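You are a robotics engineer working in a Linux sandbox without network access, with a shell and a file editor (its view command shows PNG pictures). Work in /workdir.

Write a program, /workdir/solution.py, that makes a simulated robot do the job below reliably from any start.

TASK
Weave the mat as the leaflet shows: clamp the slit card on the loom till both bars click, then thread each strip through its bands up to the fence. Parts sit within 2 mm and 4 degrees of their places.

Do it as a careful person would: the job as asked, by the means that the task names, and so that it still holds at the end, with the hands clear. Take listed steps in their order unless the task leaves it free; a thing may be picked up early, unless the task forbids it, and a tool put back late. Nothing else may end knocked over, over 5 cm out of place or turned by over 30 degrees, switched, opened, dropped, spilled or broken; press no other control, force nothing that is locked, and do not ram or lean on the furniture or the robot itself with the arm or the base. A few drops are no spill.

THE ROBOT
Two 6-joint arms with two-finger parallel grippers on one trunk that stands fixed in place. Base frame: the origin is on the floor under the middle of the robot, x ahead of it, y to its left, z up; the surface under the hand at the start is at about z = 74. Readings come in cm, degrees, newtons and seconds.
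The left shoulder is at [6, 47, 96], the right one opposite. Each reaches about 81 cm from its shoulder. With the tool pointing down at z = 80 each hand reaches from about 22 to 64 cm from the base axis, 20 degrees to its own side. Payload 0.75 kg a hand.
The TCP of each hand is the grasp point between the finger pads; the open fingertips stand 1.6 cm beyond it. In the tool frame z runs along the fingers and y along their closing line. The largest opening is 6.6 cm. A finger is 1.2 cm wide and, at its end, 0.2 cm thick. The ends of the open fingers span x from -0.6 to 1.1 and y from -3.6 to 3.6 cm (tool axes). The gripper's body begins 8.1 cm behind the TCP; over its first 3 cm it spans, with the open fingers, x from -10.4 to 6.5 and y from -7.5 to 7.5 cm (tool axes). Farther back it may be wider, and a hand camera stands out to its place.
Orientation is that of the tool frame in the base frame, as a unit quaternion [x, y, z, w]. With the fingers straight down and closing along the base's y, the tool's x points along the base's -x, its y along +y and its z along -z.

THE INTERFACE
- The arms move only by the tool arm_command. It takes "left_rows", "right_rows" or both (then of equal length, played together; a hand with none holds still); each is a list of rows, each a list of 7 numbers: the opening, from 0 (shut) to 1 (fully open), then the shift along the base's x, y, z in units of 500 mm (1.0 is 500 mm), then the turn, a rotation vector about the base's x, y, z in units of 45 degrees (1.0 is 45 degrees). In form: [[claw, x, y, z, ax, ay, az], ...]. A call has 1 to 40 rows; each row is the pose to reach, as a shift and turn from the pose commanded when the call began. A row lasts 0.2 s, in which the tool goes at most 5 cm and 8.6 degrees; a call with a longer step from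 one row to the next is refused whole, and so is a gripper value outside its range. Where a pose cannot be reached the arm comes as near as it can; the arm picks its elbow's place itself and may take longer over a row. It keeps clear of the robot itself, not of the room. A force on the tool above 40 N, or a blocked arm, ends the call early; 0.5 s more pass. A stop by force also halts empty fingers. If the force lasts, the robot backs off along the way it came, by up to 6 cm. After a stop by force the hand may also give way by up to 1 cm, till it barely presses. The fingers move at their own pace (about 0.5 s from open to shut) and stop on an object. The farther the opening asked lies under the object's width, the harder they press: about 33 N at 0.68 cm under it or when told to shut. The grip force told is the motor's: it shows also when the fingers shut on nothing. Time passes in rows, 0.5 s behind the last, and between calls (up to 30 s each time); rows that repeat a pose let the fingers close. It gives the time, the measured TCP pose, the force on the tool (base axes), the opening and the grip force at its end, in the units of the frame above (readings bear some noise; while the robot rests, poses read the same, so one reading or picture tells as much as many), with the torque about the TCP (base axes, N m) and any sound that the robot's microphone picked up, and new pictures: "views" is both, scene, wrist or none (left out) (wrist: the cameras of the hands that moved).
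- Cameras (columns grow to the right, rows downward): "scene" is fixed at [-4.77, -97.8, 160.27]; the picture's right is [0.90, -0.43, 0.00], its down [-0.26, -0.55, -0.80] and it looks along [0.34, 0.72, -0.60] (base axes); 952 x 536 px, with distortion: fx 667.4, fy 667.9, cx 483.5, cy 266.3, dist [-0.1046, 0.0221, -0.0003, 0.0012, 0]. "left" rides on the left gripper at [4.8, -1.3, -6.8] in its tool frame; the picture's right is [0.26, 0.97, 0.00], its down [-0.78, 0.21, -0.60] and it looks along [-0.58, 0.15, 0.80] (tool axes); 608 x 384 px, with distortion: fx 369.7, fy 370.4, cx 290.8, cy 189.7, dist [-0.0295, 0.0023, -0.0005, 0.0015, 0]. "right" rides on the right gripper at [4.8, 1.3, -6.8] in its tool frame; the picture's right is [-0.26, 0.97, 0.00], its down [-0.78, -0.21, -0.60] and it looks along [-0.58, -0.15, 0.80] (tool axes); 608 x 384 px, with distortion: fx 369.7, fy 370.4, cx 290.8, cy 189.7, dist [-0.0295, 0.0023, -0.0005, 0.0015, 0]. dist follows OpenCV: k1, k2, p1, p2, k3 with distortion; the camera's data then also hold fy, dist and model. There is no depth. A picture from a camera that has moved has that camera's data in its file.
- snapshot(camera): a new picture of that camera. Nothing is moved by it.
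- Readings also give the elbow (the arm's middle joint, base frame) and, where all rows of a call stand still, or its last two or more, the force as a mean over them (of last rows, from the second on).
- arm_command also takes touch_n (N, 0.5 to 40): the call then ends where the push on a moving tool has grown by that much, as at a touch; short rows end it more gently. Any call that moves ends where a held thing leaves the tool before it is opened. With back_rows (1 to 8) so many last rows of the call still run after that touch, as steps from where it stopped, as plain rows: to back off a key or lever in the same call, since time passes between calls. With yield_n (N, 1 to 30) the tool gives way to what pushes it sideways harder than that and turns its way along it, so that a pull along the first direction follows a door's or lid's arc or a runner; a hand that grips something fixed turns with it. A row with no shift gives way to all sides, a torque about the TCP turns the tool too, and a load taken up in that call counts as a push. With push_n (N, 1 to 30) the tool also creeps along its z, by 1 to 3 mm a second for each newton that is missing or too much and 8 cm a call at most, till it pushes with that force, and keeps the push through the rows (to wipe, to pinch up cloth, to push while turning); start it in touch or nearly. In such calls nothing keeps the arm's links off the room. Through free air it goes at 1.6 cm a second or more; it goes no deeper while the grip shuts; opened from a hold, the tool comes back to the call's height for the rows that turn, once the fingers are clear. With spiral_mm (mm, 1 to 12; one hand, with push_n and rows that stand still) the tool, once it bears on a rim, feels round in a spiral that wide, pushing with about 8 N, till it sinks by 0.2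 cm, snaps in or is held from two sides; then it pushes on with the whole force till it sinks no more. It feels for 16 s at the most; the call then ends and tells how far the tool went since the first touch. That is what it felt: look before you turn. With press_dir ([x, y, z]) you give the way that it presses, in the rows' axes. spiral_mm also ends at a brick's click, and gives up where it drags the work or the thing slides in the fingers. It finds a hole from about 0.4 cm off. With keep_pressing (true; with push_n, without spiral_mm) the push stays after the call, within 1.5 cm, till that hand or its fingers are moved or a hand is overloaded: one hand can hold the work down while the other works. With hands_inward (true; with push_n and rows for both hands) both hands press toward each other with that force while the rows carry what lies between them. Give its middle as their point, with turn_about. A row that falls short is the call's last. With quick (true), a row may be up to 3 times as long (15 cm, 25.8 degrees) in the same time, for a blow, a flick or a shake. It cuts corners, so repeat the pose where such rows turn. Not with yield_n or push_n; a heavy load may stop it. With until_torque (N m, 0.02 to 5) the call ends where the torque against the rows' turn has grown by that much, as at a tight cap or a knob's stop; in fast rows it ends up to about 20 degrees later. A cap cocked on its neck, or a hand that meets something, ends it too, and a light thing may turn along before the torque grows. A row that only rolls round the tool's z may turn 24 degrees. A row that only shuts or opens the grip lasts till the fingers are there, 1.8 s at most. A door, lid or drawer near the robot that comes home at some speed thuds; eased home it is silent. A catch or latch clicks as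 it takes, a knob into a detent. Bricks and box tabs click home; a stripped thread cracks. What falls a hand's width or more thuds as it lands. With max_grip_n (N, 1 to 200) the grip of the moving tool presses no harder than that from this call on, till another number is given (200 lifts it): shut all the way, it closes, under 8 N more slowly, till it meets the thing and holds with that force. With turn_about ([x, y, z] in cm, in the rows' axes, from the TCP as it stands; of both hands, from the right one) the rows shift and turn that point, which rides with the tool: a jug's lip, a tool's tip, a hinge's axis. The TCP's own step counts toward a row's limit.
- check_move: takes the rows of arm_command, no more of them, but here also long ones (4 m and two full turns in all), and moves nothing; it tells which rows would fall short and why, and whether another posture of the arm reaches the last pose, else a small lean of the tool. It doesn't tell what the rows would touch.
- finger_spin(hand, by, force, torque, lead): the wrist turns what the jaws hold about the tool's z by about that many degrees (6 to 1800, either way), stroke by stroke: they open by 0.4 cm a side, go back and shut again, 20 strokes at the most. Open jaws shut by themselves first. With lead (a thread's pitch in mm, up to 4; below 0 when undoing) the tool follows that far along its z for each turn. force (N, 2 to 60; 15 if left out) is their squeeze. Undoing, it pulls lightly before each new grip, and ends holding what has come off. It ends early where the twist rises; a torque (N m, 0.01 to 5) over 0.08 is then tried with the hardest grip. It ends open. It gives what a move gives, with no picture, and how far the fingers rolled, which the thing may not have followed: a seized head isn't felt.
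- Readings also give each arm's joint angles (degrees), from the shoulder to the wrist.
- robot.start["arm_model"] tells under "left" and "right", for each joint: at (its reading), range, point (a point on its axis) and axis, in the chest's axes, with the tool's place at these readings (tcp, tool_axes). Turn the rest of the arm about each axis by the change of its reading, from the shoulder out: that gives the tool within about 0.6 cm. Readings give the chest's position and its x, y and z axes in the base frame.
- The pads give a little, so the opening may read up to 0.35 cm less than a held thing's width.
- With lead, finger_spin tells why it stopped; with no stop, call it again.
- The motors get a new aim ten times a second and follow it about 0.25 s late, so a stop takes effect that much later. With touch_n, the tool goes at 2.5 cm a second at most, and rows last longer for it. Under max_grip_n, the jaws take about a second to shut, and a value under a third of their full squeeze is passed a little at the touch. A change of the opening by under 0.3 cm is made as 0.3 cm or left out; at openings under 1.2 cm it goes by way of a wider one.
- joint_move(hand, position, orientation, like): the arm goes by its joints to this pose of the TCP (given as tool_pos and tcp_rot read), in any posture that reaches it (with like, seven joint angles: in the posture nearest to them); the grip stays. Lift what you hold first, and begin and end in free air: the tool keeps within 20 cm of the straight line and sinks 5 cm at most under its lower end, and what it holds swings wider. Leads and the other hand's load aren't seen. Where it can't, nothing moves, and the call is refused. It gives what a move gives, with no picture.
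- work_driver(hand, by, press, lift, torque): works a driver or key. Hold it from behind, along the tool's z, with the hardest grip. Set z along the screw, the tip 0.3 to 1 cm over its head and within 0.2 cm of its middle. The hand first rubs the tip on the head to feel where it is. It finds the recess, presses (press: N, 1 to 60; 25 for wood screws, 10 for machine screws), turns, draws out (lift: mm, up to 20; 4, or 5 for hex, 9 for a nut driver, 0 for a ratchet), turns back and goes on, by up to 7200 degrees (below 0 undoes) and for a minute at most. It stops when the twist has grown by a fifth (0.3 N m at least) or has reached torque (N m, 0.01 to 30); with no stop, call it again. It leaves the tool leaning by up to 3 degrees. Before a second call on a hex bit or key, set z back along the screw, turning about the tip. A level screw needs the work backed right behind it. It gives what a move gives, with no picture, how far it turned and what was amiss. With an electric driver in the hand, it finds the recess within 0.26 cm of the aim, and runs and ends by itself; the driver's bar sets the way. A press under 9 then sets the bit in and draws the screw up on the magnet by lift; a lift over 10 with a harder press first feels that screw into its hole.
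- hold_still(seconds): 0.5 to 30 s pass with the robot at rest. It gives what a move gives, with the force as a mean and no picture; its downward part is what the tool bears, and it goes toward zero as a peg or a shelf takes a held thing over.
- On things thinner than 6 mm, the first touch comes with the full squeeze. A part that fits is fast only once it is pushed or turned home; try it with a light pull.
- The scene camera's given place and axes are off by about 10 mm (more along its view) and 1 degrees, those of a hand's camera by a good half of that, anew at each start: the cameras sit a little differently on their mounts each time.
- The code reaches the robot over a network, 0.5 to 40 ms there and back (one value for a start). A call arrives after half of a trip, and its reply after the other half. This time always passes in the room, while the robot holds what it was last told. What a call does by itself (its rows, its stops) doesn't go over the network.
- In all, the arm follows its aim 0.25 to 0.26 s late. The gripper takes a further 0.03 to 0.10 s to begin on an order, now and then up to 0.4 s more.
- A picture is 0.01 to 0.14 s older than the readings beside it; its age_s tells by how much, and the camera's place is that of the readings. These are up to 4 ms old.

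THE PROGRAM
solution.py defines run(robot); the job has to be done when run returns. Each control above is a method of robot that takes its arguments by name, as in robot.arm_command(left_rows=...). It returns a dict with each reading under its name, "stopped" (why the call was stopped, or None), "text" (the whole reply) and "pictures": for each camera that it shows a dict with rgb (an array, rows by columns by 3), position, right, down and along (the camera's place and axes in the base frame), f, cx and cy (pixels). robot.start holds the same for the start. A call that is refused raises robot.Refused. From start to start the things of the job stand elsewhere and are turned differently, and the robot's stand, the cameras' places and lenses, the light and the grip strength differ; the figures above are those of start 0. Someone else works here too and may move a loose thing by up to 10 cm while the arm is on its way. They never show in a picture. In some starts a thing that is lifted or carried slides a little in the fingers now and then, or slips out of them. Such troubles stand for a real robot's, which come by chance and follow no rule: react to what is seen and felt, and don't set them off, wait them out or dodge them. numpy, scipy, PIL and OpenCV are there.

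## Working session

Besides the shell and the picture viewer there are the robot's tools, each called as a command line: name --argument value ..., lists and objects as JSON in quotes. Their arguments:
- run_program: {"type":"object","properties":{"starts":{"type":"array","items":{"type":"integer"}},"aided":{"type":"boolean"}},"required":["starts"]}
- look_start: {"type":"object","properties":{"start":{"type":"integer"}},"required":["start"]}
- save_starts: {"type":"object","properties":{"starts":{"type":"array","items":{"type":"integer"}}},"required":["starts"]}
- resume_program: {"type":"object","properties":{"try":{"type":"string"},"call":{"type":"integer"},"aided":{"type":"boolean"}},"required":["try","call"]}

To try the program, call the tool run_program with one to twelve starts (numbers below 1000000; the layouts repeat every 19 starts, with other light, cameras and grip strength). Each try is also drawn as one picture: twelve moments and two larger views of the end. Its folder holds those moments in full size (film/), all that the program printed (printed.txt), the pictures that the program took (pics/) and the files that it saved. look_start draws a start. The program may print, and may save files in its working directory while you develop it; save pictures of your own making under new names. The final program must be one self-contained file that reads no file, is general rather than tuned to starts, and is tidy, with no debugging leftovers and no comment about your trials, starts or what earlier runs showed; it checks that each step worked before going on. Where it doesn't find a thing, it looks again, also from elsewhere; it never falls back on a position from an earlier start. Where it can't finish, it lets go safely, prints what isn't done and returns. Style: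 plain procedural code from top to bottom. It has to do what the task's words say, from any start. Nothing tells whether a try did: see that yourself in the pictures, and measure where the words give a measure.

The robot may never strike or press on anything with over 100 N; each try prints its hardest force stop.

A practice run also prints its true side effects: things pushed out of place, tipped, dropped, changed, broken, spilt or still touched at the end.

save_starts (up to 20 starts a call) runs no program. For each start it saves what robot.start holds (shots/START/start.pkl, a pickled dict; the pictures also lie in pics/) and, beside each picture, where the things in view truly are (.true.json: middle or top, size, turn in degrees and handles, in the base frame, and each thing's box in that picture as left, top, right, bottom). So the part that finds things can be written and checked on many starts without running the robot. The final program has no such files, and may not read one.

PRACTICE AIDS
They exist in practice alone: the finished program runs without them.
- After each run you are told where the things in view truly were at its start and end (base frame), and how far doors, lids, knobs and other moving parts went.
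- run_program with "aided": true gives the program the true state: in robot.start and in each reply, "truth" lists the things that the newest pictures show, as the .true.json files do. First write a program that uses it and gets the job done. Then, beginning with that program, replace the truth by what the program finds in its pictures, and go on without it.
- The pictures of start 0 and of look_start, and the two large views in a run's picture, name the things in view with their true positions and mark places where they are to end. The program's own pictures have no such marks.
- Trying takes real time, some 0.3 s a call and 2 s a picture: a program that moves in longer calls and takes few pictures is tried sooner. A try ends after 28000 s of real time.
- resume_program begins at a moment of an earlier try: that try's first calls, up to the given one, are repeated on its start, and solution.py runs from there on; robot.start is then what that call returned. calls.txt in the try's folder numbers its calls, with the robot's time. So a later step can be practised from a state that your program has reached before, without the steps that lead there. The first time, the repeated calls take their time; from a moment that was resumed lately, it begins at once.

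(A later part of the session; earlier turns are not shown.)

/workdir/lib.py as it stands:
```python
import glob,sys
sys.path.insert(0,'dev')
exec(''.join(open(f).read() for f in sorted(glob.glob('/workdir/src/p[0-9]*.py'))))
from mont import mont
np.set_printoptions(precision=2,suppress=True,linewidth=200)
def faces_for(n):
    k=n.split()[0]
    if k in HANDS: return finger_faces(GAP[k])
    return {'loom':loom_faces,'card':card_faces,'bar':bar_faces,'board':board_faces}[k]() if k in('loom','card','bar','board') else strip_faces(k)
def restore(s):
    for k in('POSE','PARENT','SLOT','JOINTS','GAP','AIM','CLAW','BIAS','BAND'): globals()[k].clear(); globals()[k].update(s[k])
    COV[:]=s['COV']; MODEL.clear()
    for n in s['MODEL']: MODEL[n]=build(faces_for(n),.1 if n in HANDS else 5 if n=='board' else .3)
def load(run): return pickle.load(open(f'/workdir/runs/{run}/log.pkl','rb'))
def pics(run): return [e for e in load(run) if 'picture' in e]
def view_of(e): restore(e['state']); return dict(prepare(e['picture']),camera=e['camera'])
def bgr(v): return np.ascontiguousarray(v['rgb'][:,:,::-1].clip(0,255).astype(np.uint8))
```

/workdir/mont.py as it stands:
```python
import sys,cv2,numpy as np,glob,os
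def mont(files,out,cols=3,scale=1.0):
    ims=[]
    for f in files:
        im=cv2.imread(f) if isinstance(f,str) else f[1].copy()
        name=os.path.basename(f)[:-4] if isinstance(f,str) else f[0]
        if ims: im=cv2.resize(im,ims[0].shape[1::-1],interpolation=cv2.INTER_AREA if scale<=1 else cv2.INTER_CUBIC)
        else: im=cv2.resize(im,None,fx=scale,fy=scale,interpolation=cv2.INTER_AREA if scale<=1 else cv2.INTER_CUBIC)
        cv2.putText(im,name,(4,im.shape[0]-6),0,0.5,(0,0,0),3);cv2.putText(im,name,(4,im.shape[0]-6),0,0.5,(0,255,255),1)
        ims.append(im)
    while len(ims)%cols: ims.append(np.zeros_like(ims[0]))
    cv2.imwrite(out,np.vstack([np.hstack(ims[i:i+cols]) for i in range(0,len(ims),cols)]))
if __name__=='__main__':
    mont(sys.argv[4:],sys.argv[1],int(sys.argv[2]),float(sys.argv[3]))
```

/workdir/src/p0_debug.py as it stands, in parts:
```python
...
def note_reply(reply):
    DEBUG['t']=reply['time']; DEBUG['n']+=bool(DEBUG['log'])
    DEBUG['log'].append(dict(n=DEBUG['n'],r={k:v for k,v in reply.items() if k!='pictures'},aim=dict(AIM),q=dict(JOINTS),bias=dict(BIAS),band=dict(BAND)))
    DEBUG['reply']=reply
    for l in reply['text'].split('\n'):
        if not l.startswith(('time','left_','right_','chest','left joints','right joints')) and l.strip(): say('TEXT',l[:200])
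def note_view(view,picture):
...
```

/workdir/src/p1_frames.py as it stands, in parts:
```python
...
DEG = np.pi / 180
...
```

```bash
cd /workdir && grep -vE "look|refresh|view" runs/008_start7/said.txt | cut -c1-190 | sed -n 1,150p
```

```text
  21.1 #7 left [-0.27, -0.06, 0.04, 1.44, 0.74, -0.21] [0.05, -0.24, -0.2, -0.1, -0.1, 0.0]
  38.0 #11 right [-0.1, 0.12, 0.01, 0.07, 1.93, -1.84] [0.51, 0.12, -0.09, -0.12, -0.23, 0.0]
  42.3 #15 grip card ([-11.2, 0, 0.5], -90, 0)
  52.2 #17 settle left 1 [-0.05, 0.01, -0.08]
  58.3 #23 settle left 6 [-0.08, -0.01, 0.05]
  60.0 #25 gap 0.02 [0.03, 0.02, -0.04, -0.06, 0.2, -0.21]
  68.7 #29 in hand [-0.08, -0.07, -0.06, -0.17, 0.28, 0.06]
  71.2 #31 settle left 2 [-0.1, -0.01, 0.01, -0.07, -0.06, -0.0]
  72.6 #33 1.4 [0.06, -0.02, 1.59, -0.09, -0.15, -0.16] [-2.5, 3.4, 1.6]
  73.6 #34 1.2 [0.08, -0.1, 1.34, -0.26, -0.15, 0.07] [-0.4, 0.5, 2.3]
  74.5 #35 1.0 [0.08, -0.07, 1.0, -0.01, -0.07, 0.07] [0.8, -1.5, 2.1]
  75.5 #37 0.8 [0.0, -0.13, 0.82, -0.34, -0.06, -0.27] [0.4, -3.2, -0.1]
  76.5 #38 0.5 [0.03, -0.1, 0.53, 0.07, 0.01, -0.1] [-5.7, 7.0, 0.7]
  77.5 #40 0.1 [0.05, -0.06, 0.12, -0.1, -0.14, 0.04] [1.0, -1.9, 4.5]
  82.6 #45 card [0.04, -0.05, 0.11, 0.17, -0.03, 0.13]
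  85.8 #49 grip bar 2 ([0, -2, np.float64(0.35)], 90, 15, 0)
  97.7 #59 settle right 6 [-0.19, -0.08, -0.25]
 104.0 #65 settle right 6 [-0.03, -0.03, -0.21]
 105.7 #67 gap 1.48 [-0.05, -0.07, 0.16, -0.82, -0.76, -0.36]
 115.6 #72 in hand [0.12, -0.01, 0.2, -0.27, -0.73, -0.5] 1.48
 118.2 #74 settle right 2 [0.04, 0.08, 0.06, -0.02, 0.08, 0.08]
 120.1 #76 1.4 [-0.08, -0.1, 1.24, -0.23, 0.05, 0.1] [-2.8, -3.5, 1.4]
 121.1 #77 1.2 [-0.06, 0.05, 1.14, -0.06, 0.22, 0.04] [-5.7, -7.1, 1.2]
 122.0 #78 1.0 [0.05, 0.1, 1.09, 0.02, -0.02, 0.0] [4.1, 4.4, 1.0]
 123.0 #80 0.8 [0.09, 0.02, 0.93, 0.1, -0.1, -0.01] [0.2, 0.8, 2.7]
 124.0 #81 0.5 [0.1, -0.04, 0.43, 0.02, -0.32, -0.2] [1.0, 0.6, 1.9]
 125.0 #83 0.1 [0.12, -0.02, 0.21, -0.06, 0.04, 0.26] [-5.7, -8.6, 3.2]
 129.1 #88 bar 2 [-8.6, -0.05, 0.38, 0.19, 0.51, 0.77]
 129.1 #88 press lean 0
 129.1 #88 make way left
 137.0 #91 settle right 1 [0.05, -0.04, -0.03]
 138.9 #94 press 5 [0.06, 0.05, 0.02] [4.9, 7.2, 9.7] [0.12, 1.39, 0.09, 0.07, -0.0, 0.39] [-0.0, 59.98, 30.49, -0.04, 0.63, -0.0]
 139.9 #95 press 10 [0.05, 0.04, 0.02] [4.5, 7.0, 12.4] [0.11, 1.94, 0.19, 0.07, 0.09, 0.39] [-0.0, 59.98, 30.49, -0.04, 0.63, -0.0]
 140.9 #96 press 15 [0.03, 0.03, 0.01] [-4.9, -6.9, 11.9] [0.1, 2.51, 0.23, 0.07, 0.23, 0.37] [-0.0, 59.98, 30.49, -0.04, 0.63, -0.0]
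 141.8 #97 press 20 [0.03, 0.05, -0.01] [4.3, 5.7, 17.7] [0.07, 3.07, 0.29, 0.13, 0.45, 0.34] [-0.0, 59.98, 30.49, -0.04, 0.63, -0.0]
 142.8 #98 press 25 [0.01, 0.04, -0.01] [-3.7, -7.5, 19.2] [0.1, 3.29, 1.04, 0.01, 0.04, 0.38] [-0.0, 59.98, 30.49, -0.04, 0.63, -0.0]
 143.7 #99 TEXT heard: snap
 143.7 #99 press 30 [0.02, 0.01, -0.11] [2.9, 4.9, 24.2] [0.12, 3.83, 0.98, 0.01, 0.31, 0.4] [-0.0, 59.98, 30.49, -0.04, 0.63, -0.0]
 144.7 #100 press 36 [0.01, 0.02, -0.11] [-6.0, -8.8, 24.0] [0.1, 4.1, 1.88, 0.05, -0.12, 0.37] [-0.0, 59.98, 30.49, -0.04, 0.63, -0.0]
 145.6 #101 press 42 [0.02, 0.04, -0.12] [3.5, 6.2, 32.9] [0.1, 4.56, 2.39, 0.04, -0.19, 0.37] [-0.0, 59.98, 30.49, -0.04, 0.63, -0.0]
 149.9 #106 bar 2 [-8.6, -0.05, 0.38, 0.19, 0.51, 0.77] [45.46, 3.71, 77.66, -0.03, 0.07, 0.09]
 153.9 #110 grip bar 1 ([0, 2, np.float64(0.35)], -90, 20, 0)
 159.6 #114 TROUBLE moved
 166.2 #121 grip bar 1 ([0, 2, np.float64(0.35)], -90, 20, 0)
 170.5 #123 settle left 1 [-0.06, -0.05, 0.02]
 171.7 #124 settle left 1 [-0.0, -0.05, 0.02]
 173.7 #126 gap 1.48 [-0.14, 0.17, 0.08, -0.52, 0.04, 0.27]
 180.9 #131 in hand [-0.09, 0.1, 0.03, -0.22, -1.51, -0.12] 1.48
 184.1 #134 settle left 3 [-0.03, -0.05, -0.08, -0.01, -0.05, -0.09]
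 185.4 #136 1.4 [-0.12, 0.07, 1.12, 0.15, 0.1, -0.28] [-9.6, 6.0, 0.1]
 186.4 #137 1.2 [-0.05, -0.01, 1.3, -0.02, 0.08, -0.35] [-12.8, 8.8, 0.3]
 187.3 #138 1.0 [-0.01, 0.02, 0.71, -0.02, -0.02, -0.03] [7.9, -6.1, -0.1]
 188.3 #140 0.8 [-0.05, 0.04, 0.92, 0.14, 0.11, -0.2] [-12.0, 9.1, 1.4]
 189.3 #141 0.5 [-0.01, -0.03, 0.21, -0.2, -0.19, -0.1] [8.7, -6.3, 2.5]
 190.3 #143 0.1 [0.04, -0.07, 0.34, -0.2, -0.19, -0.09] [-9.7, 6.2, 2.6]
 194.8 #148 bar 1 [8.59, 0.0, 0.35, -0.04, -0.35, -0.39]
 194.8 #148 press lean 15
 194.8 #148 make way right
 203.6 #151 settle left 1 [-0.08, 0.03, 0.1]
 205.6 #154 press 5 [0.03, -0.06, -0.01] [-5.5, 4.9, 6.2] [0.17, 1.69, -0.88, -0.19, 0.96, 0.18] [-0.0, 64.63, 35.17, 0.49, 5.39, -0.0]
 206.6 #155 press 10 [0.0, -0.04, -0.01] [-8.4, 6.9, 7.4] [0.18, 1.99, -0.13, -0.2, 0.68, 0.21] [-0.0, 64.63, 35.17, 0.49, 5.39, -0.0]
 207.5 #156 TEXT heard: snap
 207.5 #156 press 15 [0.03, -0.04, -0.13] [-8.1, 6.8, 11.9] [0.17, 1.27, 2.5, -0.22, -0.85, 0.29] [-0.0, 64.63, 35.17, 0.49, 5.39, -0.0]
 208.4 #157 press 20 [0.04, -0.05, -0.13] [5.8, -6.0, 16.3] [0.16, 2.18, 1.96, -0.16, 0.05, 0.25] [-0.0, 64.63, 35.17, 0.49, 5.39, -0.0]
 209.4 #158 press 25 [0.03, -0.04, -0.13] [-6.7, 4.9, 17.5] [0.21, 2.88, 1.87, -0.31, 0.53, 0.34] [-0.0, 64.63, 35.17, 0.49, 5.39, -0.0]
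 210.4 #159 press 30 [0.04, -0.04, -0.14] [4.8, -4.3, 22.6] [0.2, 3.35, 2.22, -0.29, 0.72, 0.33] [-0.0, 64.63, 35.17, 0.49, 5.39, -0.0]
 211.3 #160 press 36 [0.03, -0.04, -0.14] [-4.5, 2.9, 22.8] [0.21, 4.01, 2.48, -0.27, 1.02, 0.34] [-0.0, 64.63, 35.17, 0.49, 5.39, -0.0]
 212.3 #161 press 42 [0.04, -0.04, -0.15] [10.3, -8.4, 30.0] [0.2, 4.58, 2.88, -0.24, 1.25, 0.33] [-0.0, 64.63, 35.17, 0.49, 5.39, -0.0]
 213.5 #162 TEXT stops so far: 1, the hardest at 40 N
 213.5 #162 TEXT stopped in row 2 (left hand): the force on the tool passed its limit at 40 N (the readings are from after the stop); the commanded pose is now the measured one
 213.5 #162 TROUBLE the left arm was stopped: stopped in row 2 (left hand): the force on the tool passed its limit at 40 N (the readings are from after the stop); the commanded pose is now t
 215.0 #163 TEXT stops so far: 1, the hardest at 40 N
 217.0 #164 TEXT stops so far: 1, the hardest at 40 N
 218.1 #165 TEXT stops so far: 1, the hardest at 40 N
 219.8 #169 TEXT stops so far: 1, the hardest at 40 N
 219.8 #169 grip bar 1 ([0, 2, np.float64(0.35)], -90, 20, 0)
 223.0 #170 TEXT stops so far: 1, the hardest at 40 N
 225.5 #171 TEXT stops so far: 1, the hardest at 40 N
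 226.8 #172 TEXT stops so far: 1, the hardest at 40 N
 228.2 #173 TEXT stops so far: 1, the hardest at 40 N
 229.8 #174 TEXT stops so far: 1, the hardest at 40 N
 231.3 #175 TEXT stops so far: 1, the hardest at 40 N
 232.7 #176 TEXT stops so far: 1, the hardest at 40 N
 232.7 #176 settle left 6 [0.31, -0.33, 1.25]
 234.1 #177 TEXT stops so far: 1, the hardest at 40 N
 235.3 #178 TEXT stops so far: 1, the hardest at 40 N
 236.4 #179 TEXT stops so far: 1, the hardest at 40 N
 237.4 #180 TEXT stops so far: 1, the hardest at 40 N
 238.3 #181 TEXT stops so far: 1, the hardest at 40 N
 239.3 #182 TEXT stops so far: 1, the hardest at 40 N
 239.3 #182 settle left 6 [0.19, -0.37, 0.97]
 241.1 #184 TEXT stops so far: 1, the hardest at 40 N
 241.1 #184 gap 1.46 [-0.62, 0.07, -0.78, 0.12, -0.79, 0.61]
 242.5 #185 TEXT stops so far: 1, the hardest at 40 N
 242.5 #185 TEXT stopped in row 2 (left hand): the held thing left the tool; the commanded pose is now the measured one
 242.5 #185 TROUBLE the left arm was stopped: stopped in row 2 (left hand): the held thing left the tool; the commanded pose is now the measured one
 244.1 #186 TEXT stops so far: 1, the hardest at 40 N
 246.1 #187 TEXT stops so far: 1, the hardest at 40 N
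 247.2 #188 TEXT stops so far: 1, the hardest at 40 N
 250.2 #192 TEXT stops so far: 1, the hardest at 40 N
 250.2 #192 grip red 1 ([0, -8.2, 0.5], 0, 0)
 252.2 #193 TEXT stops so far: 1, the hardest at 40 N
 253.6 #194 TEXT stops so far: 1, the hardest at 40 N
 254.6 #195 TEXT stops so far: 1, the hardest at 40 N
 255.6 #196 TEXT stops so far: 1, the hardest at 40 N
 255.6 #196 settle right 3 [0.11, 0.09, -0.09]
 256.9 #197 TEXT stops so far: 1, the hardest at 40 N
 258.1 #198 TEXT stops so far: 1, the hardest at 40 N
 258.1 #198 settle right 2 [-0.01, 0.03, 0.05]
 259.4 #200 TEXT stops so far: 1, the hardest at 40 N
 259.4 #200 gap 0.02 [-0.05, 0.04, -0.09, 0.06, -0.01, -0.0]
 260.9 #201 TEXT stops so far: 1, the hardest at 40 N
 260.9 #202 in hand [0.03, -0.09, -0.12, -0.23, 0.07, -0.06]
 262.7 #203 TEXT stops so far: 1, the hardest at 40 N
 266.0 #204 TEXT stops so far: 1, the hardest at 40 N
 266.0 #204 in hand [0.01, -0.08, -0.11, -0.04, -0.07, 0.08]
 267.9 #205 TEXT stops so far: 1, the hardest at 40 N
 268.9 #206 TEXT stops so far: 1, the hardest at 40 N
 268.9 #206 settle right 2 [0.06, -0.04, 0.04, 0.04, -0.04, 0.05]
 269.8 #207 TEXT stops so far: 1, the hardest at 40 N
 269.8 #207 settle right 1 [-0.05, -0.03, -0.1, -0.07, -0.03, -0.09]
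 271.8 #209 TEXT stops so far: 1, the hardest at 40 N
 271.8 #209 -6.5 [-0.02, -6.68, -0.13, -0.05, -23.08, -0.08] [-4.7, -4.7, 2.2]
 272.9 #210 TEXT stops so far: 1, the hardest at 40 N
 272.9 #210 -5.5 [-0.04, -5.58, -0.06, -0.03, -21.98, -0.04] [-3.8, -3.9, 2.4]
 274.1 #211 TEXT stops so far: 1, the hardest at 40 N
 274.1 #211 -4.5 [0.11, -4.62, -0.06, 0.08, -21.02, -0.04] [-4.4, -4.5, 1.5]
 275.3 #213 TEXT stops so far: 1, the hardest at 40 N
 275.3 #213 -3.5 [0.14, -3.7, -0.06, 0.11, -20.1, -0.03] [-5.1, -5.6, 2.0]
 276.4 #214 TEXT stops so far: 1, the hardest at 40 N
 276.4 #214 -2.5 [0.09, -2.64, -0.02, 0.07, -19.04, 0.02] [-4.6, -4.6, 1.1]
 277.6 #215 TEXT stops so far: 1, the hardest at 40 N
 277.6 #215 -1.5 [0.1, -1.63, -0.04, 0.11, -18.03, -0.03] [-4.4, -4.9, 2.6]
 278.8 #217 TEXT stops so far: 1, the hardest at 40 N
 278.8 #217 -0.5 [0.13, -0.61, -0.05, 0.14, -17.01, -0.02] [-4.2, -5.4, 1.7]
 281.5 #218 TEXT stops so far: 1, the hardest at 40 N
 283.8 #219 TEXT stops so far: 1, the hardest at 40 N
 283.8 #219 0.5 [0.2, 0.28, -0.09, 0.15, -16.12, -0.04] [-4.4, -6.2, 2.3]
 284.9 #220 TEXT stops so far: 1, the hardest at 40 N
 284.9 #220 1.5 [0.15, 1.38, -0.09, 0.1, -15.02, -0.03] [-4.4, -6.0, 1.5]
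 286.1 #222 TEXT stops so far: 1, the hardest at 40 N
 286.1 #222 2.5 [0.09, 2.36, -0.04, 0.07, -14.04, 0.02] [-4.8, -5.7, 1.6]
 287.3 #223 TEXT stops so far: 1, the hardest at 40 N
 287.3 #223 3.5 [0.11, 3.49, -0.05, 0.06, -12.91, 0.02] [-5.5, -7.1, 1.7]
 288.4 #224 TEXT stops so far: 1, the hardest at 40 N
 288.4 #224 4.5 [0.08, 4.4, 0.01, 0.07, -12.0, 0.02] [-5.7, -6.6, 0.9]
 289.6 #226 TEXT stops so far: 1, the hardest at 40 N
 289.6 #226 5.5 [0.12, 5.39, 0.04, 0.11, -11.01, 0.02] [-5.4, -6.5, 1.0]
 290.8 #227 TEXT stops so far: 1, the hardest at 40 N
 290.8 #227 6.5 [0.1, 6.37, 0.05, 0.09, -10.03, 0.03] [-5.1, -7.3, 0.4]
```

View /workdir/runs/008_start7/film.png

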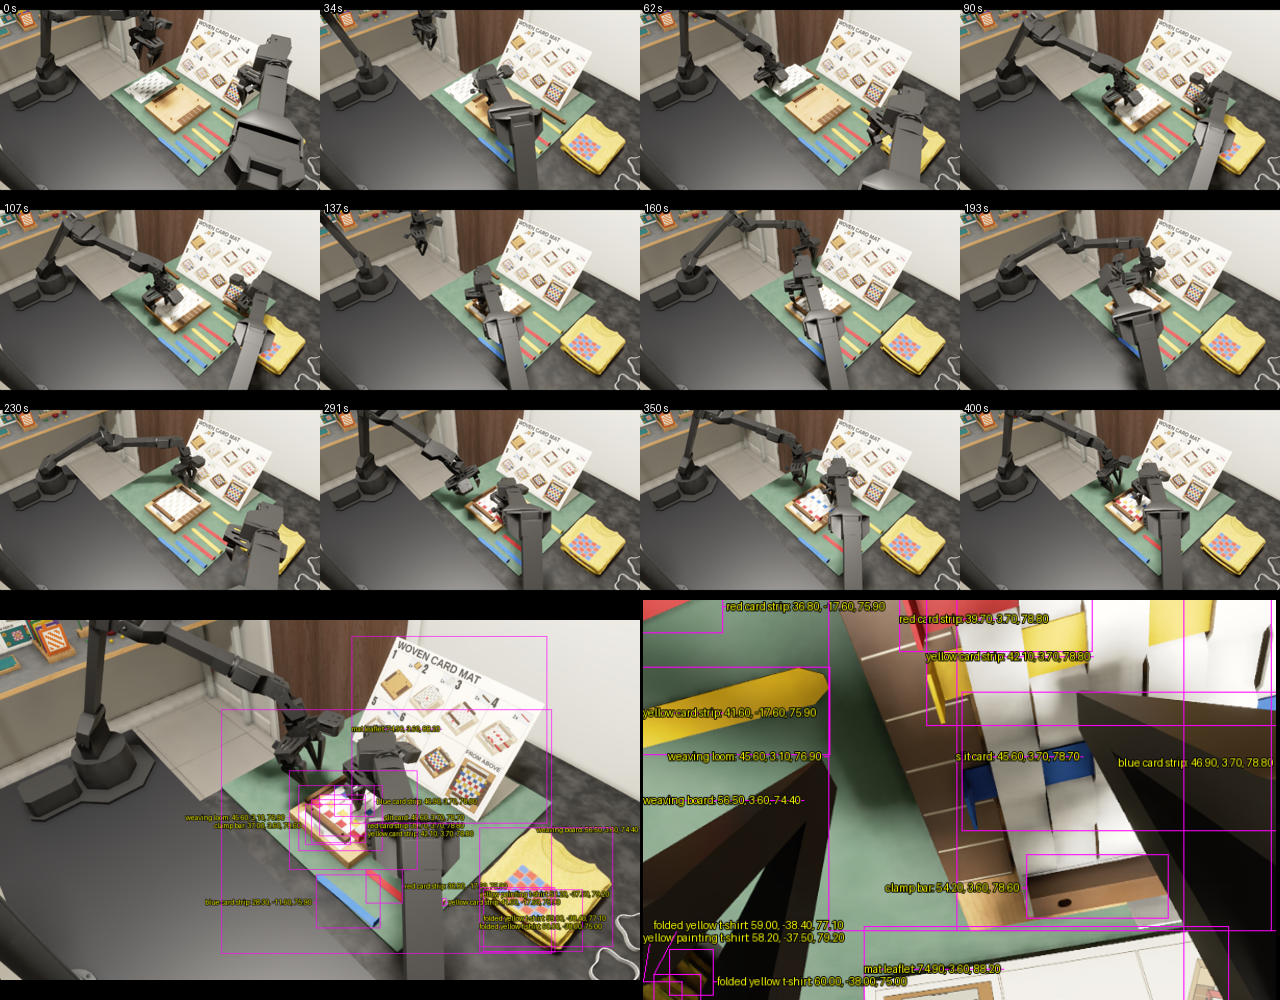

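```bash
cd /workdir && sed -i "s/'chest','left joints'/'chest','stops so far','left joints'/" src/p0_debug.py; grep -vE "look|refresh|view|stops so" runs/008_start18/said.txt | cut -c1-130 | sed -n 16,135p
```

```text
  84.1 #43 grip bar 2 ([0, 0, np.float64(0.35)], 90, 0, 0)
  94.9 #50 settle right 2 [-0.02, 0.01, -0.03]
  97.0 #52 settle right 2 [-0.03, -0.03, -0.02]
  98.6 #54 gap 1.49 [-0.14, -0.11, 0.31, -0.87, -1.26, -0.73]
 109.2 #59 in hand [0.04, -0.0, 0.17, -0.23, -0.06, -0.12] 1.49
 111.9 #61 settle right 2 [0.01, -0.06, 0.01, 0.04, -0.06, 0.0]
 113.8 #63 1.4 [0.11, 0.0, 1.44, 0.16, -0.09, -0.15] [1.8, 2.1, 1.4]
 114.8 #64 1.2 [0.0, -0.05, 1.07, -0.08, 0.14, -0.08] [-0.4, -0.4, 1.7]
 115.8 #65 1.0 [0.09, -0.01, 1.01, -0.02, -0.26, -0.02] [1.5, 2.5, 0.9]
 116.8 #67 0.8 [-0.01, -0.02, 0.84, 0.16, 0.04, 0.29] [0.0, -2.9, 1.2]
 117.7 #68 0.5 [0.09, -0.0, 0.59, -0.03, -0.28, -0.21] [-2.2, -4.9, 1.7]
 118.8 #70 0.1 [0.05, -0.01, 0.23, 0.21, -0.23, 0.07] [0.6, 0.4, 5.5]
 123.0 #75 bar 2 [-8.55, 0.0, 0.35, -0.05, 0.48, 0.19]
 123.0 #75 press lean 0
 127.4 #77 settle right 1 [-0.03, -0.01, 0.09]
 129.4 #80 press 5 [-0.01, -0.03, -0.04] [-1.1, -1.5, 8.1] [-0.05, 1.22, 0.09, -0.13, -0.12, 0.17] [-0.0, 48.9, 25.84, 1.02, -0.05
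 130.3 #81 press 10 [0.0, -0.03, -0.05] [0.7, 1.6, 11.8] [-0.1, 1.62, 0.27, 0.09, -0.07, -0.08] [-0.0, 48.9, 25.84, 1.02, -0.05, -
 131.3 #82 press 15 [-0.03, -0.01, -0.05] [0.2, 1.3, 15.0] [-0.1, 2.04, 0.41, 0.02, 0.02, -0.02] [-0.0, 48.9, 25.84, 1.02, -0.05, 
 132.2 #83 press 20 [-0.04, -0.03, -0.05] [-1.5, -1.3, 16.6] [-0.08, 2.41, 0.66, -0.01, -0.1, 0.14] [-0.0, 48.9, 25.84, 1.02, -0.0
 133.2 #84 TEXT heard: snap
 133.2 #84 press 25 [-0.03, -0.06, -0.17] [-1.6, -2.7, 19.0] [-0.09, 2.68, 0.82, 0.15, 0.01, 0.06] [-0.0, 48.9, 25.84, 1.02, -0.05
 134.1 #85 press 30 [-0.02, -0.05, -0.17] [-3.0, -5.5, 22.4] [-0.08, 2.9, 1.36, 0.17, -0.41, 0.15] [-0.0, 48.9, 25.84, 1.02, -0.05
 135.1 #86 press 36 [-0.02, -0.05, -0.17] [-2.8, -4.2, 27.6] [-0.08, 3.37, 1.61, 0.22, -0.41, 0.15] [-0.0, 48.9, 25.84, 1.02, -0.0
 136.0 #87 press 42 [-0.02, -0.04, -0.17] [0.0, 0.7, 34.0] [-0.04, 3.87, 1.8, 0.15, -0.33, 0.09] [-0.0, 48.9, 25.84, 1.02, -0.05, 
 140.3 #92 bar 2 [-8.55, -0.01, 0.24, -0.07, 0.51, 0.12] [40.51, -6.28, 77.65, -0.01, 0.05, 0.12]
 147.2 #96 grip bar 1 ([0, 2, np.float64(0.35)], -90, 30, 0)
 155.2 #101 settle left 1 [-0.13, -0.12, -0.02]
 161.1 #107 settle left 6 [-0.1, 0.1, -0.26]
 163.0 #109 gap 1.49 [0.27, -0.24, 0.11, 0.09, 0.7, -0.42]
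 170.4 #114 in hand [0.15, -0.19, 0.26, -1.21, -2.99, -0.29] 1.49
 170.4 #114 TROUBLE the left arm does not reach
 177.3 #121 grip bar 1 ([0, 2, np.float64(0.35)], -90, 30, 0)
 186.2 #130 settle left 5 [0.13, -0.01, 0.11]
 192.4 #136 settle left 6 [0.06, -0.12, 0.13]
 194.6 #138 gap 1.49 [-0.33, -0.07, 0.0, 0.08, -0.38, 0.27]
 200.5 #143 in hand [0.09, 0.45, 0.05, 3.42, -1.17, 0.53] 1.49
 204.0 #146 settle left 3 [0.06, 0.1, -0.07, 0.02, 0.1, -0.02]
 205.5 #148 1.4 [0.03, -0.07, 1.42, -0.38, -0.04, -0.09] [6.5, -5.1, -0.7]
 206.4 #149 1.2 [-0.04, 0.1, 0.9, 0.45, 0.25, -0.19] [-10.9, 10.5, 1.9]
 207.4 #150 1.0 [-0.05, -0.01, 0.95, 0.11, 0.23, -0.26] [1.5, -1.7, -2.3]
 208.5 #152 0.8 [-0.0, -0.04, 0.98, -0.05, 0.08, -0.22] [7.5, -6.9, -1.6]
 209.7 #153 0.5 [0.05, 0.04, 0.45, 0.03, -0.11, 0.01] [0.5, 0.3, 3.5]
 210.7 #155 0.1 [0.21, -0.19, 0.46, -0.39, -0.35, -0.0] [-1.3, -0.3, 2.0]
 215.2 #160 bar 1 [8.8, -0.37, 0.56, 3.29, -0.88, -0.56]
 215.2 #160 press lean 27
 225.5 #167 settle left 6 [0.17, -0.09, 0.49]
 227.7 #170 press 5 [0.06, -0.16, 0.14] [0.0, -0.3, 8.0] [0.02, 1.28, 1.32, -0.19, 0.18, 0.09] [-0.0, 68.73, 39.0, -0.04, 9.27, 0.
 228.7 #171 press 10 [0.05, -0.14, 0.14] [-4.1, 6.1, 9.0] [-0.01, 2.02, 1.23, -0.08, 0.82, 0.12] [-0.0, 68.73, 39.0, -0.04, 9.27, 
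 229.6 #172 press 15 [0.05, -0.14, 0.13] [-1.7, 1.0, 11.8] [-0.02, 2.42, 1.86, -0.02, 0.93, 0.08] [-0.0, 68.73, 39.0, -0.04, 9.27,
 230.6 #173 press 20 [0.03, -0.12, 0.13] [10.8, -12.7, 15.9] [-0.02, 3.11, 1.89, -0.02, 1.44, 0.08] [-0.0, 68.73, 39.0, -0.04, 9.2
 231.5 #174 press 25 [-0.01, -0.05, 0.15] [-4.0, 4.2, 17.9] [-0.03, 3.67, 2.32, -0.01, 1.4, 0.01] [-0.0, 68.73, 39.0, -0.04, 9.27,
 232.5 #175 press 30 [-0.01, -0.04, 0.13] [13.8, -15.5, 22.7] [0.01, 4.66, 1.6, -0.2, 2.68, 0.07] [-0.0, 68.73, 39.0, -0.04, 9.27,
 233.4 #176 press 36 [-0.07, -0.01, 0.12] [1.9, -0.9, 23.4] [0.02, 5.16, 2.38, -0.16, 2.53, 0.07] [-0.0, 68.73, 39.0, -0.04, 9.27,
 234.3 #177 press 42 [-0.06, -0.01, 0.11] [9.7, -11.2, 29.7] [0.01, 5.78, 2.81, -0.15, 2.96, 0.06] [-0.0, 68.73, 39.0, -0.04, 9.27
 235.3 #178 press 50 [-0.06, -0.01, 0.1] [2.4, -3.7, 34.0] [-0.02, 6.69, 3.24, -0.03, 3.62, 0.03] [-0.0, 68.73, 39.0, -0.04, 9.27,
 239.8 #183 bar 1 [8.8, -0.37, 0.56, 3.29, -0.88, -0.56] [40.53, -6.25, 77.65, -0.01, 0.06, 0.2]
 243.1 #187 grip red 1 ([0, -8.2, 0.5], 0, 0)
 247.9 #190 settle right 2 [-0.02, -0.02, 0.0]
 251.2 #193 settle right 3 [-0.05, 0.03, -0.02]
 252.9 #195 gap 0.03 [0.09, 0.0, 0.02, 0.09, 0.34, 0.37]
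 254.7 #197 in hand [0.12, -0.07, -0.1, -0.12, 0.51, -0.16]
 259.1 #199 in hand [0.13, -0.07, -0.11, -0.03, 0.84, -0.14]
 261.3 #200 settle right 1 [0.04, -0.04, -0.09, -0.05, -0.04, -0.03]
 262.3 #201 settle right 1 [0.09, -0.03, -0.03, 0.05, -0.03, -0.03]
 264.7 #203 -6.5 [0.14, -6.6, -0.05, 0.09, -23.0, -0.05] [-3.2, -3.7, 2.2]
 265.9 #204 -5.5 [0.18, -5.59, -0.06, 0.07, -21.99, -0.05] [-3.6, -3.9, 3.1]
 267.1 #205 -4.5 [0.21, -4.64, -0.02, 0.11, -21.04, -0.01] [-3.6, -4.7, 3.5]
 268.2 #207 -3.5 [0.14, -3.54, 0.0, 0.05, -19.94, 0.02] [-3.6, -4.7, 3.5]
 269.4 #208 -2.5 [0.23, -2.57, -0.07, 0.11, -18.97, -0.04] [-2.8, -4.1, 3.8]
 270.6 #209 -1.5 [0.24, -1.68, -0.02, 0.16, -18.08, 0.01] [-2.9, -5.9, 3.9]
 271.8 #211 -0.5 [0.27, -0.75, -0.06, 0.17, -17.15, 0.0] [-2.9, -6.3, 4.5]
 276.5 #213 0.5 [0.36, 0.27, 0.04, 0.23, -16.12, 0.01] [-2.3, -5.9, 5.1]
 277.7 #214 1.5 [0.4, 1.31, 0.16, 0.29, -15.09, 0.13] [-2.9, -7.6, 6.2]
 278.9 #216 2.5 [0.51, 2.23, 0.2, 0.37, -14.17, 0.17] [-3.9, -6.8, 5.5]
 280.2 #217 3.5 [0.63, 3.13, 0.2, 0.44, -13.27, 0.18] [-2.8, -6.7, 7.2]
 281.6 #218 4.5 [0.84, 4.13, 0.26, 0.57, -12.27, 0.28] [-2.8, -8.6, 8.5]
 283.0 #220 5.5 [0.83, 5.15, 0.3, 0.63, -11.24, 0.35] [-2.1, -8.8, 9.1]
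 284.3 #221 6.5 [0.95, 6.05, 0.38, 0.64, -10.35, 0.37] [-1.5, -8.5, 8.1]
 285.7 #222 7.5 [1.01, 6.79, 0.3, 0.68, -9.6, 0.36] [-4.9, -10.9, 10.4]
 287.1 #223 8.25 [1.14, 6.78, 0.04, 0.72, -9.61, 0.36] [-8.4, -18.7, 14.8]
 291.4 #228 red 1 [-5.06, -1.35, 0.48, -0.52, -0.05, -1.75]
 295.4 #232 grip blue 1 ([0, -8.2, 0.5], 0, 0)
 299.8 #234 settle right 1 [-0.14, -0.13, -0.15]
 305.7 #240 settle right 6 [-0.05, -0.04, -0.0]
 307.3 #242 gap 0.03 [-0.06, -0.0, -0.07, 0.0, -0.25, -0.12]
 308.9 #244 in hand [0.02, -0.05, -0.03, -0.27, -0.03, -0.06]
 313.6 #246 in hand [0.02, -0.05, -0.03, -0.27, -0.03, -0.06]
 315.5 #247 settle right 1 [0.05, 0.08, 0.07, 0.1, 0.08, 0.04]
 317.4 #249 settle right 2 [0.12, 0.12, 0.09, 0.07, 0.11, 0.07]
 319.6 #251 -6.5 [0.31, -6.61, 0.13, 0.21, -23.01, 0.08] [-3.8, -3.0, 2.9]
 320.7 #252 -5.5 [0.3, -5.62, 0.22, 0.21, -22.02, 0.18] [-5.1, -4.4, 2.6]
 321.9 #253 -4.5 [0.22, -4.69, 0.18, 0.13, -21.09, 0.17] [-4.4, -4.9, 2.5]
 323.1 #255 -3.5 [0.22, -3.67, 0.23, 0.15, -20.07, 0.22] [-4.8, -5.3, 3.9]
 324.2 #256 -2.5 [0.34, -2.71, 0.33, 0.18, -19.11, 0.29] [-4.3, -4.8, 3.2]
 325.4 #257 -1.5 [0.38, -1.79, 0.26, 0.26, -18.19, 0.3] [-4.4, -5.0, 4.5]
 326.8 #259 -0.5 [0.45, -0.7, 0.39, 0.31, -17.1, 0.33] [-3.3, -5.5, 4.2]
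 331.8 #261 0.5 [0.48, 0.23, 0.32, 0.35, -16.17, 0.36] [-4.2, -6.0, 5.4]
 333.2 #262 1.5 [0.7, 1.16, 0.41, 0.45, -15.24, 0.36] [-3.8, -6.4, 6.6]
 334.6 #264 2.5 [0.77, 2.06, 0.48, 0.49, -14.34, 0.41] [-4.8, -6.9, 6.2]
 336.0 #265 3.5 [0.79, 3.03, 0.53, 0.53, -13.37, 0.46] [-5.3, -7.6, 6.9]
 337.3 #266 4.5 [0.7, 4.07, 0.56, 0.46, -12.33, 0.49] [-4.9, -6.9, 5.6]
 338.7 #268 5.5 [0.66, 5.05, 0.56, 0.44, -11.35, 0.52] [-4.6, -7.7, 7.1]
 340.1 #269 6.5 [0.78, 5.3, 0.37, 0.43, -11.1, 0.5] [-8.0, -12.1, 8.6]
 341.6 #270 7.5 [1.05, 5.3, 0.06, 0.66, -11.09, 0.5] [-12.8, -20.8, 14.9]
 343.6 #271 8.25 [1.35, 5.28, -0.17, 0.92, -11.1, 0.5] [-14.7, -24.7, 17.9]
 348.3 #276 blue 1 [2.03, -2.89, 0.16, -2.85, 0.42, -1.78]
 351.6 #280 grip yellow 1 ([0, -8.2, 0.5], 0, 0)
 355.3 #285 settle right 1 [-0.0, -0.05, 0.08]
 358.4 #288 settle right 3 [-0.03, -0.01, 0.03]
 359.9 #290 gap 0.03 [0.04, -0.05, 0.03, -0.2, 0.3, 0.1]
 361.7 #292 in hand [0.03, 0.04, 0.0, -0.2, -0.3, 0.1]
 367.3 #294 in hand [0.03, 0.05, 0.02, -0.17, -0.31, 0.11]
 374.9 #300 settle right 6 [0.12, -0.11, -0.02, 0.08, -0.11, 0.01]
 377.8 #303 settle right 3 [0.08, -0.19, -0.11, 0.03, -0.19, -0.07]
 380.3 #305 -6.5 [-0.16, -6.85, -0.26, -0.17, -23.25, -0.18] [-4.7, -7.1, -0.6]
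 381.6 #306 -5.5 [-0.21, -5.78, -0.4, -0.22, -22.18, -0.31] [-4.4, -8.1, -0.6]
 382.9 #307 -4.5 [-0.3, -4.85, -0.37, -0.3, -21.25, -0.27] [-4.3, -8.4, -1.2]
 384.4 #309 -3.5 [-0.32, -3.91, -0.38, -0.28, -20.31, -0.25] [-4.6, -7.6, -1.0]
 385.8 #310 -2.5 [-0.27, -2.91, -0.38, -0.28, -19.3, -0.24] [-5.4, -8.3, -0.7]
 387.2 #311 -1.5 [-0.2, -1.82, -0.53, -0.27, -18.22, -0.32] [-5.8, -9.7, -0.8]
```

```bash
cd /workdir && python3 - <<'EOF'
import pickle
L=pickle.load(open('runs/008_start7/log.pkl','rb'))
for e in L:
    if 'r' in e and 'snap' in e['r']['text']:
        print({k:v for k,v in e['r'].items() if not k.startswith(('left','right','chest','text'))}); break
EOF
python3 fits.py 008_start18 | cut -c1-170 | sed -n 15,60p
```

```text
{'stopped': None, 'time': 143.7, 'heard': 'snap', 'truth': [{'name': 'slit card', 'centre': [45.6, 3.7, 78.7], 'size': [14.0, 22.4, 2.0], 'yaw': -90.0, 'tilt': 0, 'foot_top_z': [77.7, 79.7]}, {'name': 'red card strip', 'centre': [46.4, -17.6, 75.9], 'size': [16.4, 1.7, 2.0], 'yaw': -88.0, 'tilt': 0, 'foot_top_z': [74.9, 76.9]}, {'name': 'blue card strip', 'centre': [32.0, -17.6, 75.9], 'size': [16.4, 1.7, 2.0], 'yaw': -90.0, 'tilt': 0, 'foot_top_z': [74.9, 76.9]}, {'name': 'yellow card strip', 'centre': [56.0, -17.6, 75.9], 'size': [16.4, 1.7, 2.0], 'yaw': -92.0, 'tilt': 0, 'foot_top_z': [74.9, 76.9]}, {'name': 'red card strip', 'centre': [36.8, -17.6, 75.9], 'size': [16.4, 1.7, 2.0], 'yaw': -88.0, 'tilt': 0, 'foot_top_z': [74.9, 76.9]}, {'name': 'blue card strip', 'centre': [28.3, -11.6, 75.9], 'size': [16.4, 1.7, 2.0], 'yaw': -87.0, 'tilt': 0, 'foot_top_z': [74.9, 76.9]}, {'name': 'yellow card strip', 'centre': [41.6, -17.6, 75.9], 'size': [16.4, 1.7, 2.0], 'yaw': -92.0, 'tilt': 0, 'foot_top_z': [74.9, 76.9]}, {'name': 'clamp bar', 'centre':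 [61.0, 24.6, 75.6], 'size': [13.2, 1.6, 1.4], 'yaw': -93.0, 'tilt': 0, 'foot_top_z': [74.9, 76.3]}, {'name': 'clamp bar', 'centre': [36.9, 3.6, 78.6], 'size': [13.2, 1.6, 1.4], 'yaw': -90.0, 'tilt': 0, 'foot_top_z': [77.9, 79.3]}, {'name': 'weaving loom', 'centre': [45.5, 3.1, 76.9], 'size': [20.0, 24.0, 4.1], 'yaw': -90.0, 'tilt': 0, 'foot_top_z': [74.9, 79.0]}, {'name': 'weaving board', 'centre': [56.5, 3.6, 74.4], 'size': [60.0, 58.0, 0.9], 'yaw': -90.0, 'tilt': 0, 'foot_top_z': [74.0, 74.9]}, {'name': 'mat leaflet', 'centre': [74.9, 3.6, 88.2], 'size': [42.0, 19.3, 26.5], 'yaw': -90.0, 'tilt': 0, 'foot_top_z': [74.9, 101.4]}]}
14 #26 right camera loom:0.64/1325 card:0.92/2352 yellow1:1.00/121 red2:1.00/76! yellow2:0.96/121
15 #30 right camera 
16 #33 right camera 
17 #35 right camera 
18 #39 right camera loom:0.82/2171 card:0.92/2259 yellow1:1.00/114! red2:1.00/71! yellow2:0.96/121
19 #43 right camera red1:0.50/70! yellow1:1.00/640 blue2:0.97/457 bar2:0.94/994
20 #45 right camera loom:1.00/376 card:0.94/214 yellow1:0.92/314 blue2:1.00/229 bar2:0.51/488!
21 #53 right camera yellow1:0.15/40! bar2:0.64/792
22 #56 right camera 
23 #57 left camera loom:0.76/1431 card:0.83/1117 red1:1.00/114! blue1:0.86/215 yellow1:1.00/202 red2:0.84/30! blue2:0.94/151 yellow2:1.00/61! bar2:0.70/265
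24 #59 left camera loom:0.77/1269 card:0.72/548 red1:0.98/108! blue1:0.77/193 yellow1:0.98/197 red2:0.83/27! blue2:0.99/158 yellow2:0.92/56! bar2:0.95/693
25 #62 left camera loom:0.76/1286 card:0.71/558 red1:0.98/108! blue1:0.74/190 yellow1:0.99/199 red2:0.83/27! blue2:0.99/158 yellow2:0.92/56! bar2:0.87/638
26 #66 left camera 
27 #69 left camera 
28 #71 left camera 
29 #75 left camera loom:0.74/1139 card:0.83/682 red1:0.98/107! blue1:0.82/209 yellow1:0.98/198 red2:0.93/35! blue2:0.97/158 yellow2:0.85/52! bar2:0.97/755
30 #79 left camera 
31 #88 left camera 
32 #92 left camera loom:0.76/1271 card:0.84/832 red1:0.96/107! blue1:0.80/207 yellow1:1.00/204 red2:0.89/43! blue2:0.93/152 yellow2:0.96/58! bar2:0.94/727
33 #96 left camera bar1:0.95/982
34 #97 left camera loom:0.79/442 card:0.93/613 red1:0.94/69! yellow1:0.93/94! blue2:0.97/78! yellow2:0.91/71! bar1:0.52/346!
35 #108 left camera loom:0.71/59! card:0.82/32! yellow1:0.21/13! bar1:0.66/794
36 #111 left camera 
37 #112 right camera loom:0.80/1316 card:0.94/1342 bar1:0.86/251
38 #114 right camera loom:0.04/62! card:0.11/151! bar1:0.45/351!
39 #121 left camera loom:0.04/26! card:0.09/172! red1:0.77/246 yellow1:0.75/166 blue2:0.83/236 yellow2:0.93/159 bar1:0.53/488!
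40 #122 left camera loom:0.04/22! card:0.13/167! red1:0.78/134 yellow1:0.80/155 blue2:0.71/175 yellow2:0.79/22! bar1:0.45/280!
41 #137 left camera loom:0.03/8! card:0.12/119! yellow1:0.81/97! blue2:0.76/80! bar1:0.31/274!
42 #140 left camera 
43 #141 right camera loom:0.06/89! card:0.14/166! yellow1:0.62/105! blue2:0.46/73! bar1:0.60/376
44 #143 right camera loom:0.07/100! card:0.12/156! yellow1:0.62/105! blue2:0.38/60! bar1:0.59/345
45 #147 right camera loom:0.07/94! card:0.11/129! yellow1:0.62/105! blue2:0.42/66! bar1:0.62/346
46 #151 right camera 
47 #154 right camera 
48 #156 right camera 
49 #160 right camera loom:0.08/115! card:0.11/134! yellow1:0.60/99! blue2:0.42/66! bar1:0.56/408
50 #169 right camera 
51 #179 right camera 
52 #183 right camera loom:0.11/147! card:0.12/143! yellow1:0.60/99! blue2:0.50/79! bar1:0.49/359!
53 #187 right camera loom:0.13/110! card:0.15/30! red1:0.95/663 yellow1:0.90/403 blue2:0.59/300 yellow2:0.94/283
54 #188 right camera red1:0.95/598 yellow1:0.54/185! blue2:0.77/300
55 #194 right camera red1:0.97/623 yellow1:0.59/92! blue2:0.79/161
56 #197 right camera red1:0.66/396 blue2:1.00/353
57 #199 left camera loom:0.15/234! card:0.12/178! red1:0.75/331 yellow1:0.74/222 red2:0.96/353 blue2:0.69/214 yellow2:0.77/274 bar1:0.79/331 bar2:0.15/150!
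58 #202 left camera loom:0.14/211! card:0.08/124! red1:0.73/319 yellow1:0.72/185 red2:0.95/351 blue2:0.69/211 yellow2:0.84/154 bar1:0.81/329 bar2:0.18/167!
59 #206 left camera 
```

```bash
cd /workdir && python3 fits.py 008_start18 "[34,35,36,37,38,20,21,22,24]" 3 0.9 && python3 - <<'EOF'
from lib import *
L=load('008_start18')
for e in L:
    if 'r' in e and 108<=e['n']<=115: r=e['r']; print(e['n'],r['time'],r['left_tool_pos'],r['right_tool_pos'],e['q']['left']/DEG,r['left_contact_force'],[ (t['centre'],t['yaw']) for t in r['truth'] if 'loom' in t['name']])
EOF
```

```text
109 163.0 [55.86, 17.18, 76.72] [32.54, -5.31, 85.5] [-21.64  54.49 -25.62 -34.31  55.96  91.87] [-1.7, 1.0, 0.5] [([40.5, -6.9, 76.9], -90.0)]
110 165.0 [55.89, 17.22, 81.56] [32.54, -5.28, 85.51] [-21.62  49.78 -26.51 -32.15  61.04  87.96] [-0.4, -0.9, -3.2] [([40.5, -6.9, 76.9], -90.0)]
112 167.4 [55.93, 17.2, 81.67] [44.92, -13.9, 88.29] [-21.66  49.72 -26.66 -31.99  61.12  87.78] [0.6, -0.3, -3.6] [([40.5, -6.9, 76.9], -90.0)]
113 170.4 [48.0, -4.13, 81.61] [44.87, -13.9, 88.31] [-44.45  63.49 -53.85 -23.81  61.5   56.55] [-11.4, 11.1, 1.6] [([40.8, -9.7, 76.9], -102.0)]
115 172.4 [48.16, -4.18, 81.6] [44.88, -13.93, 88.32] [-44.33  63.44 -53.56 -24.2   60.81  56.5 ] [-2.1, 2.1, 1.2] [([40.8, -9.7, 76.9], -102.0)]
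```

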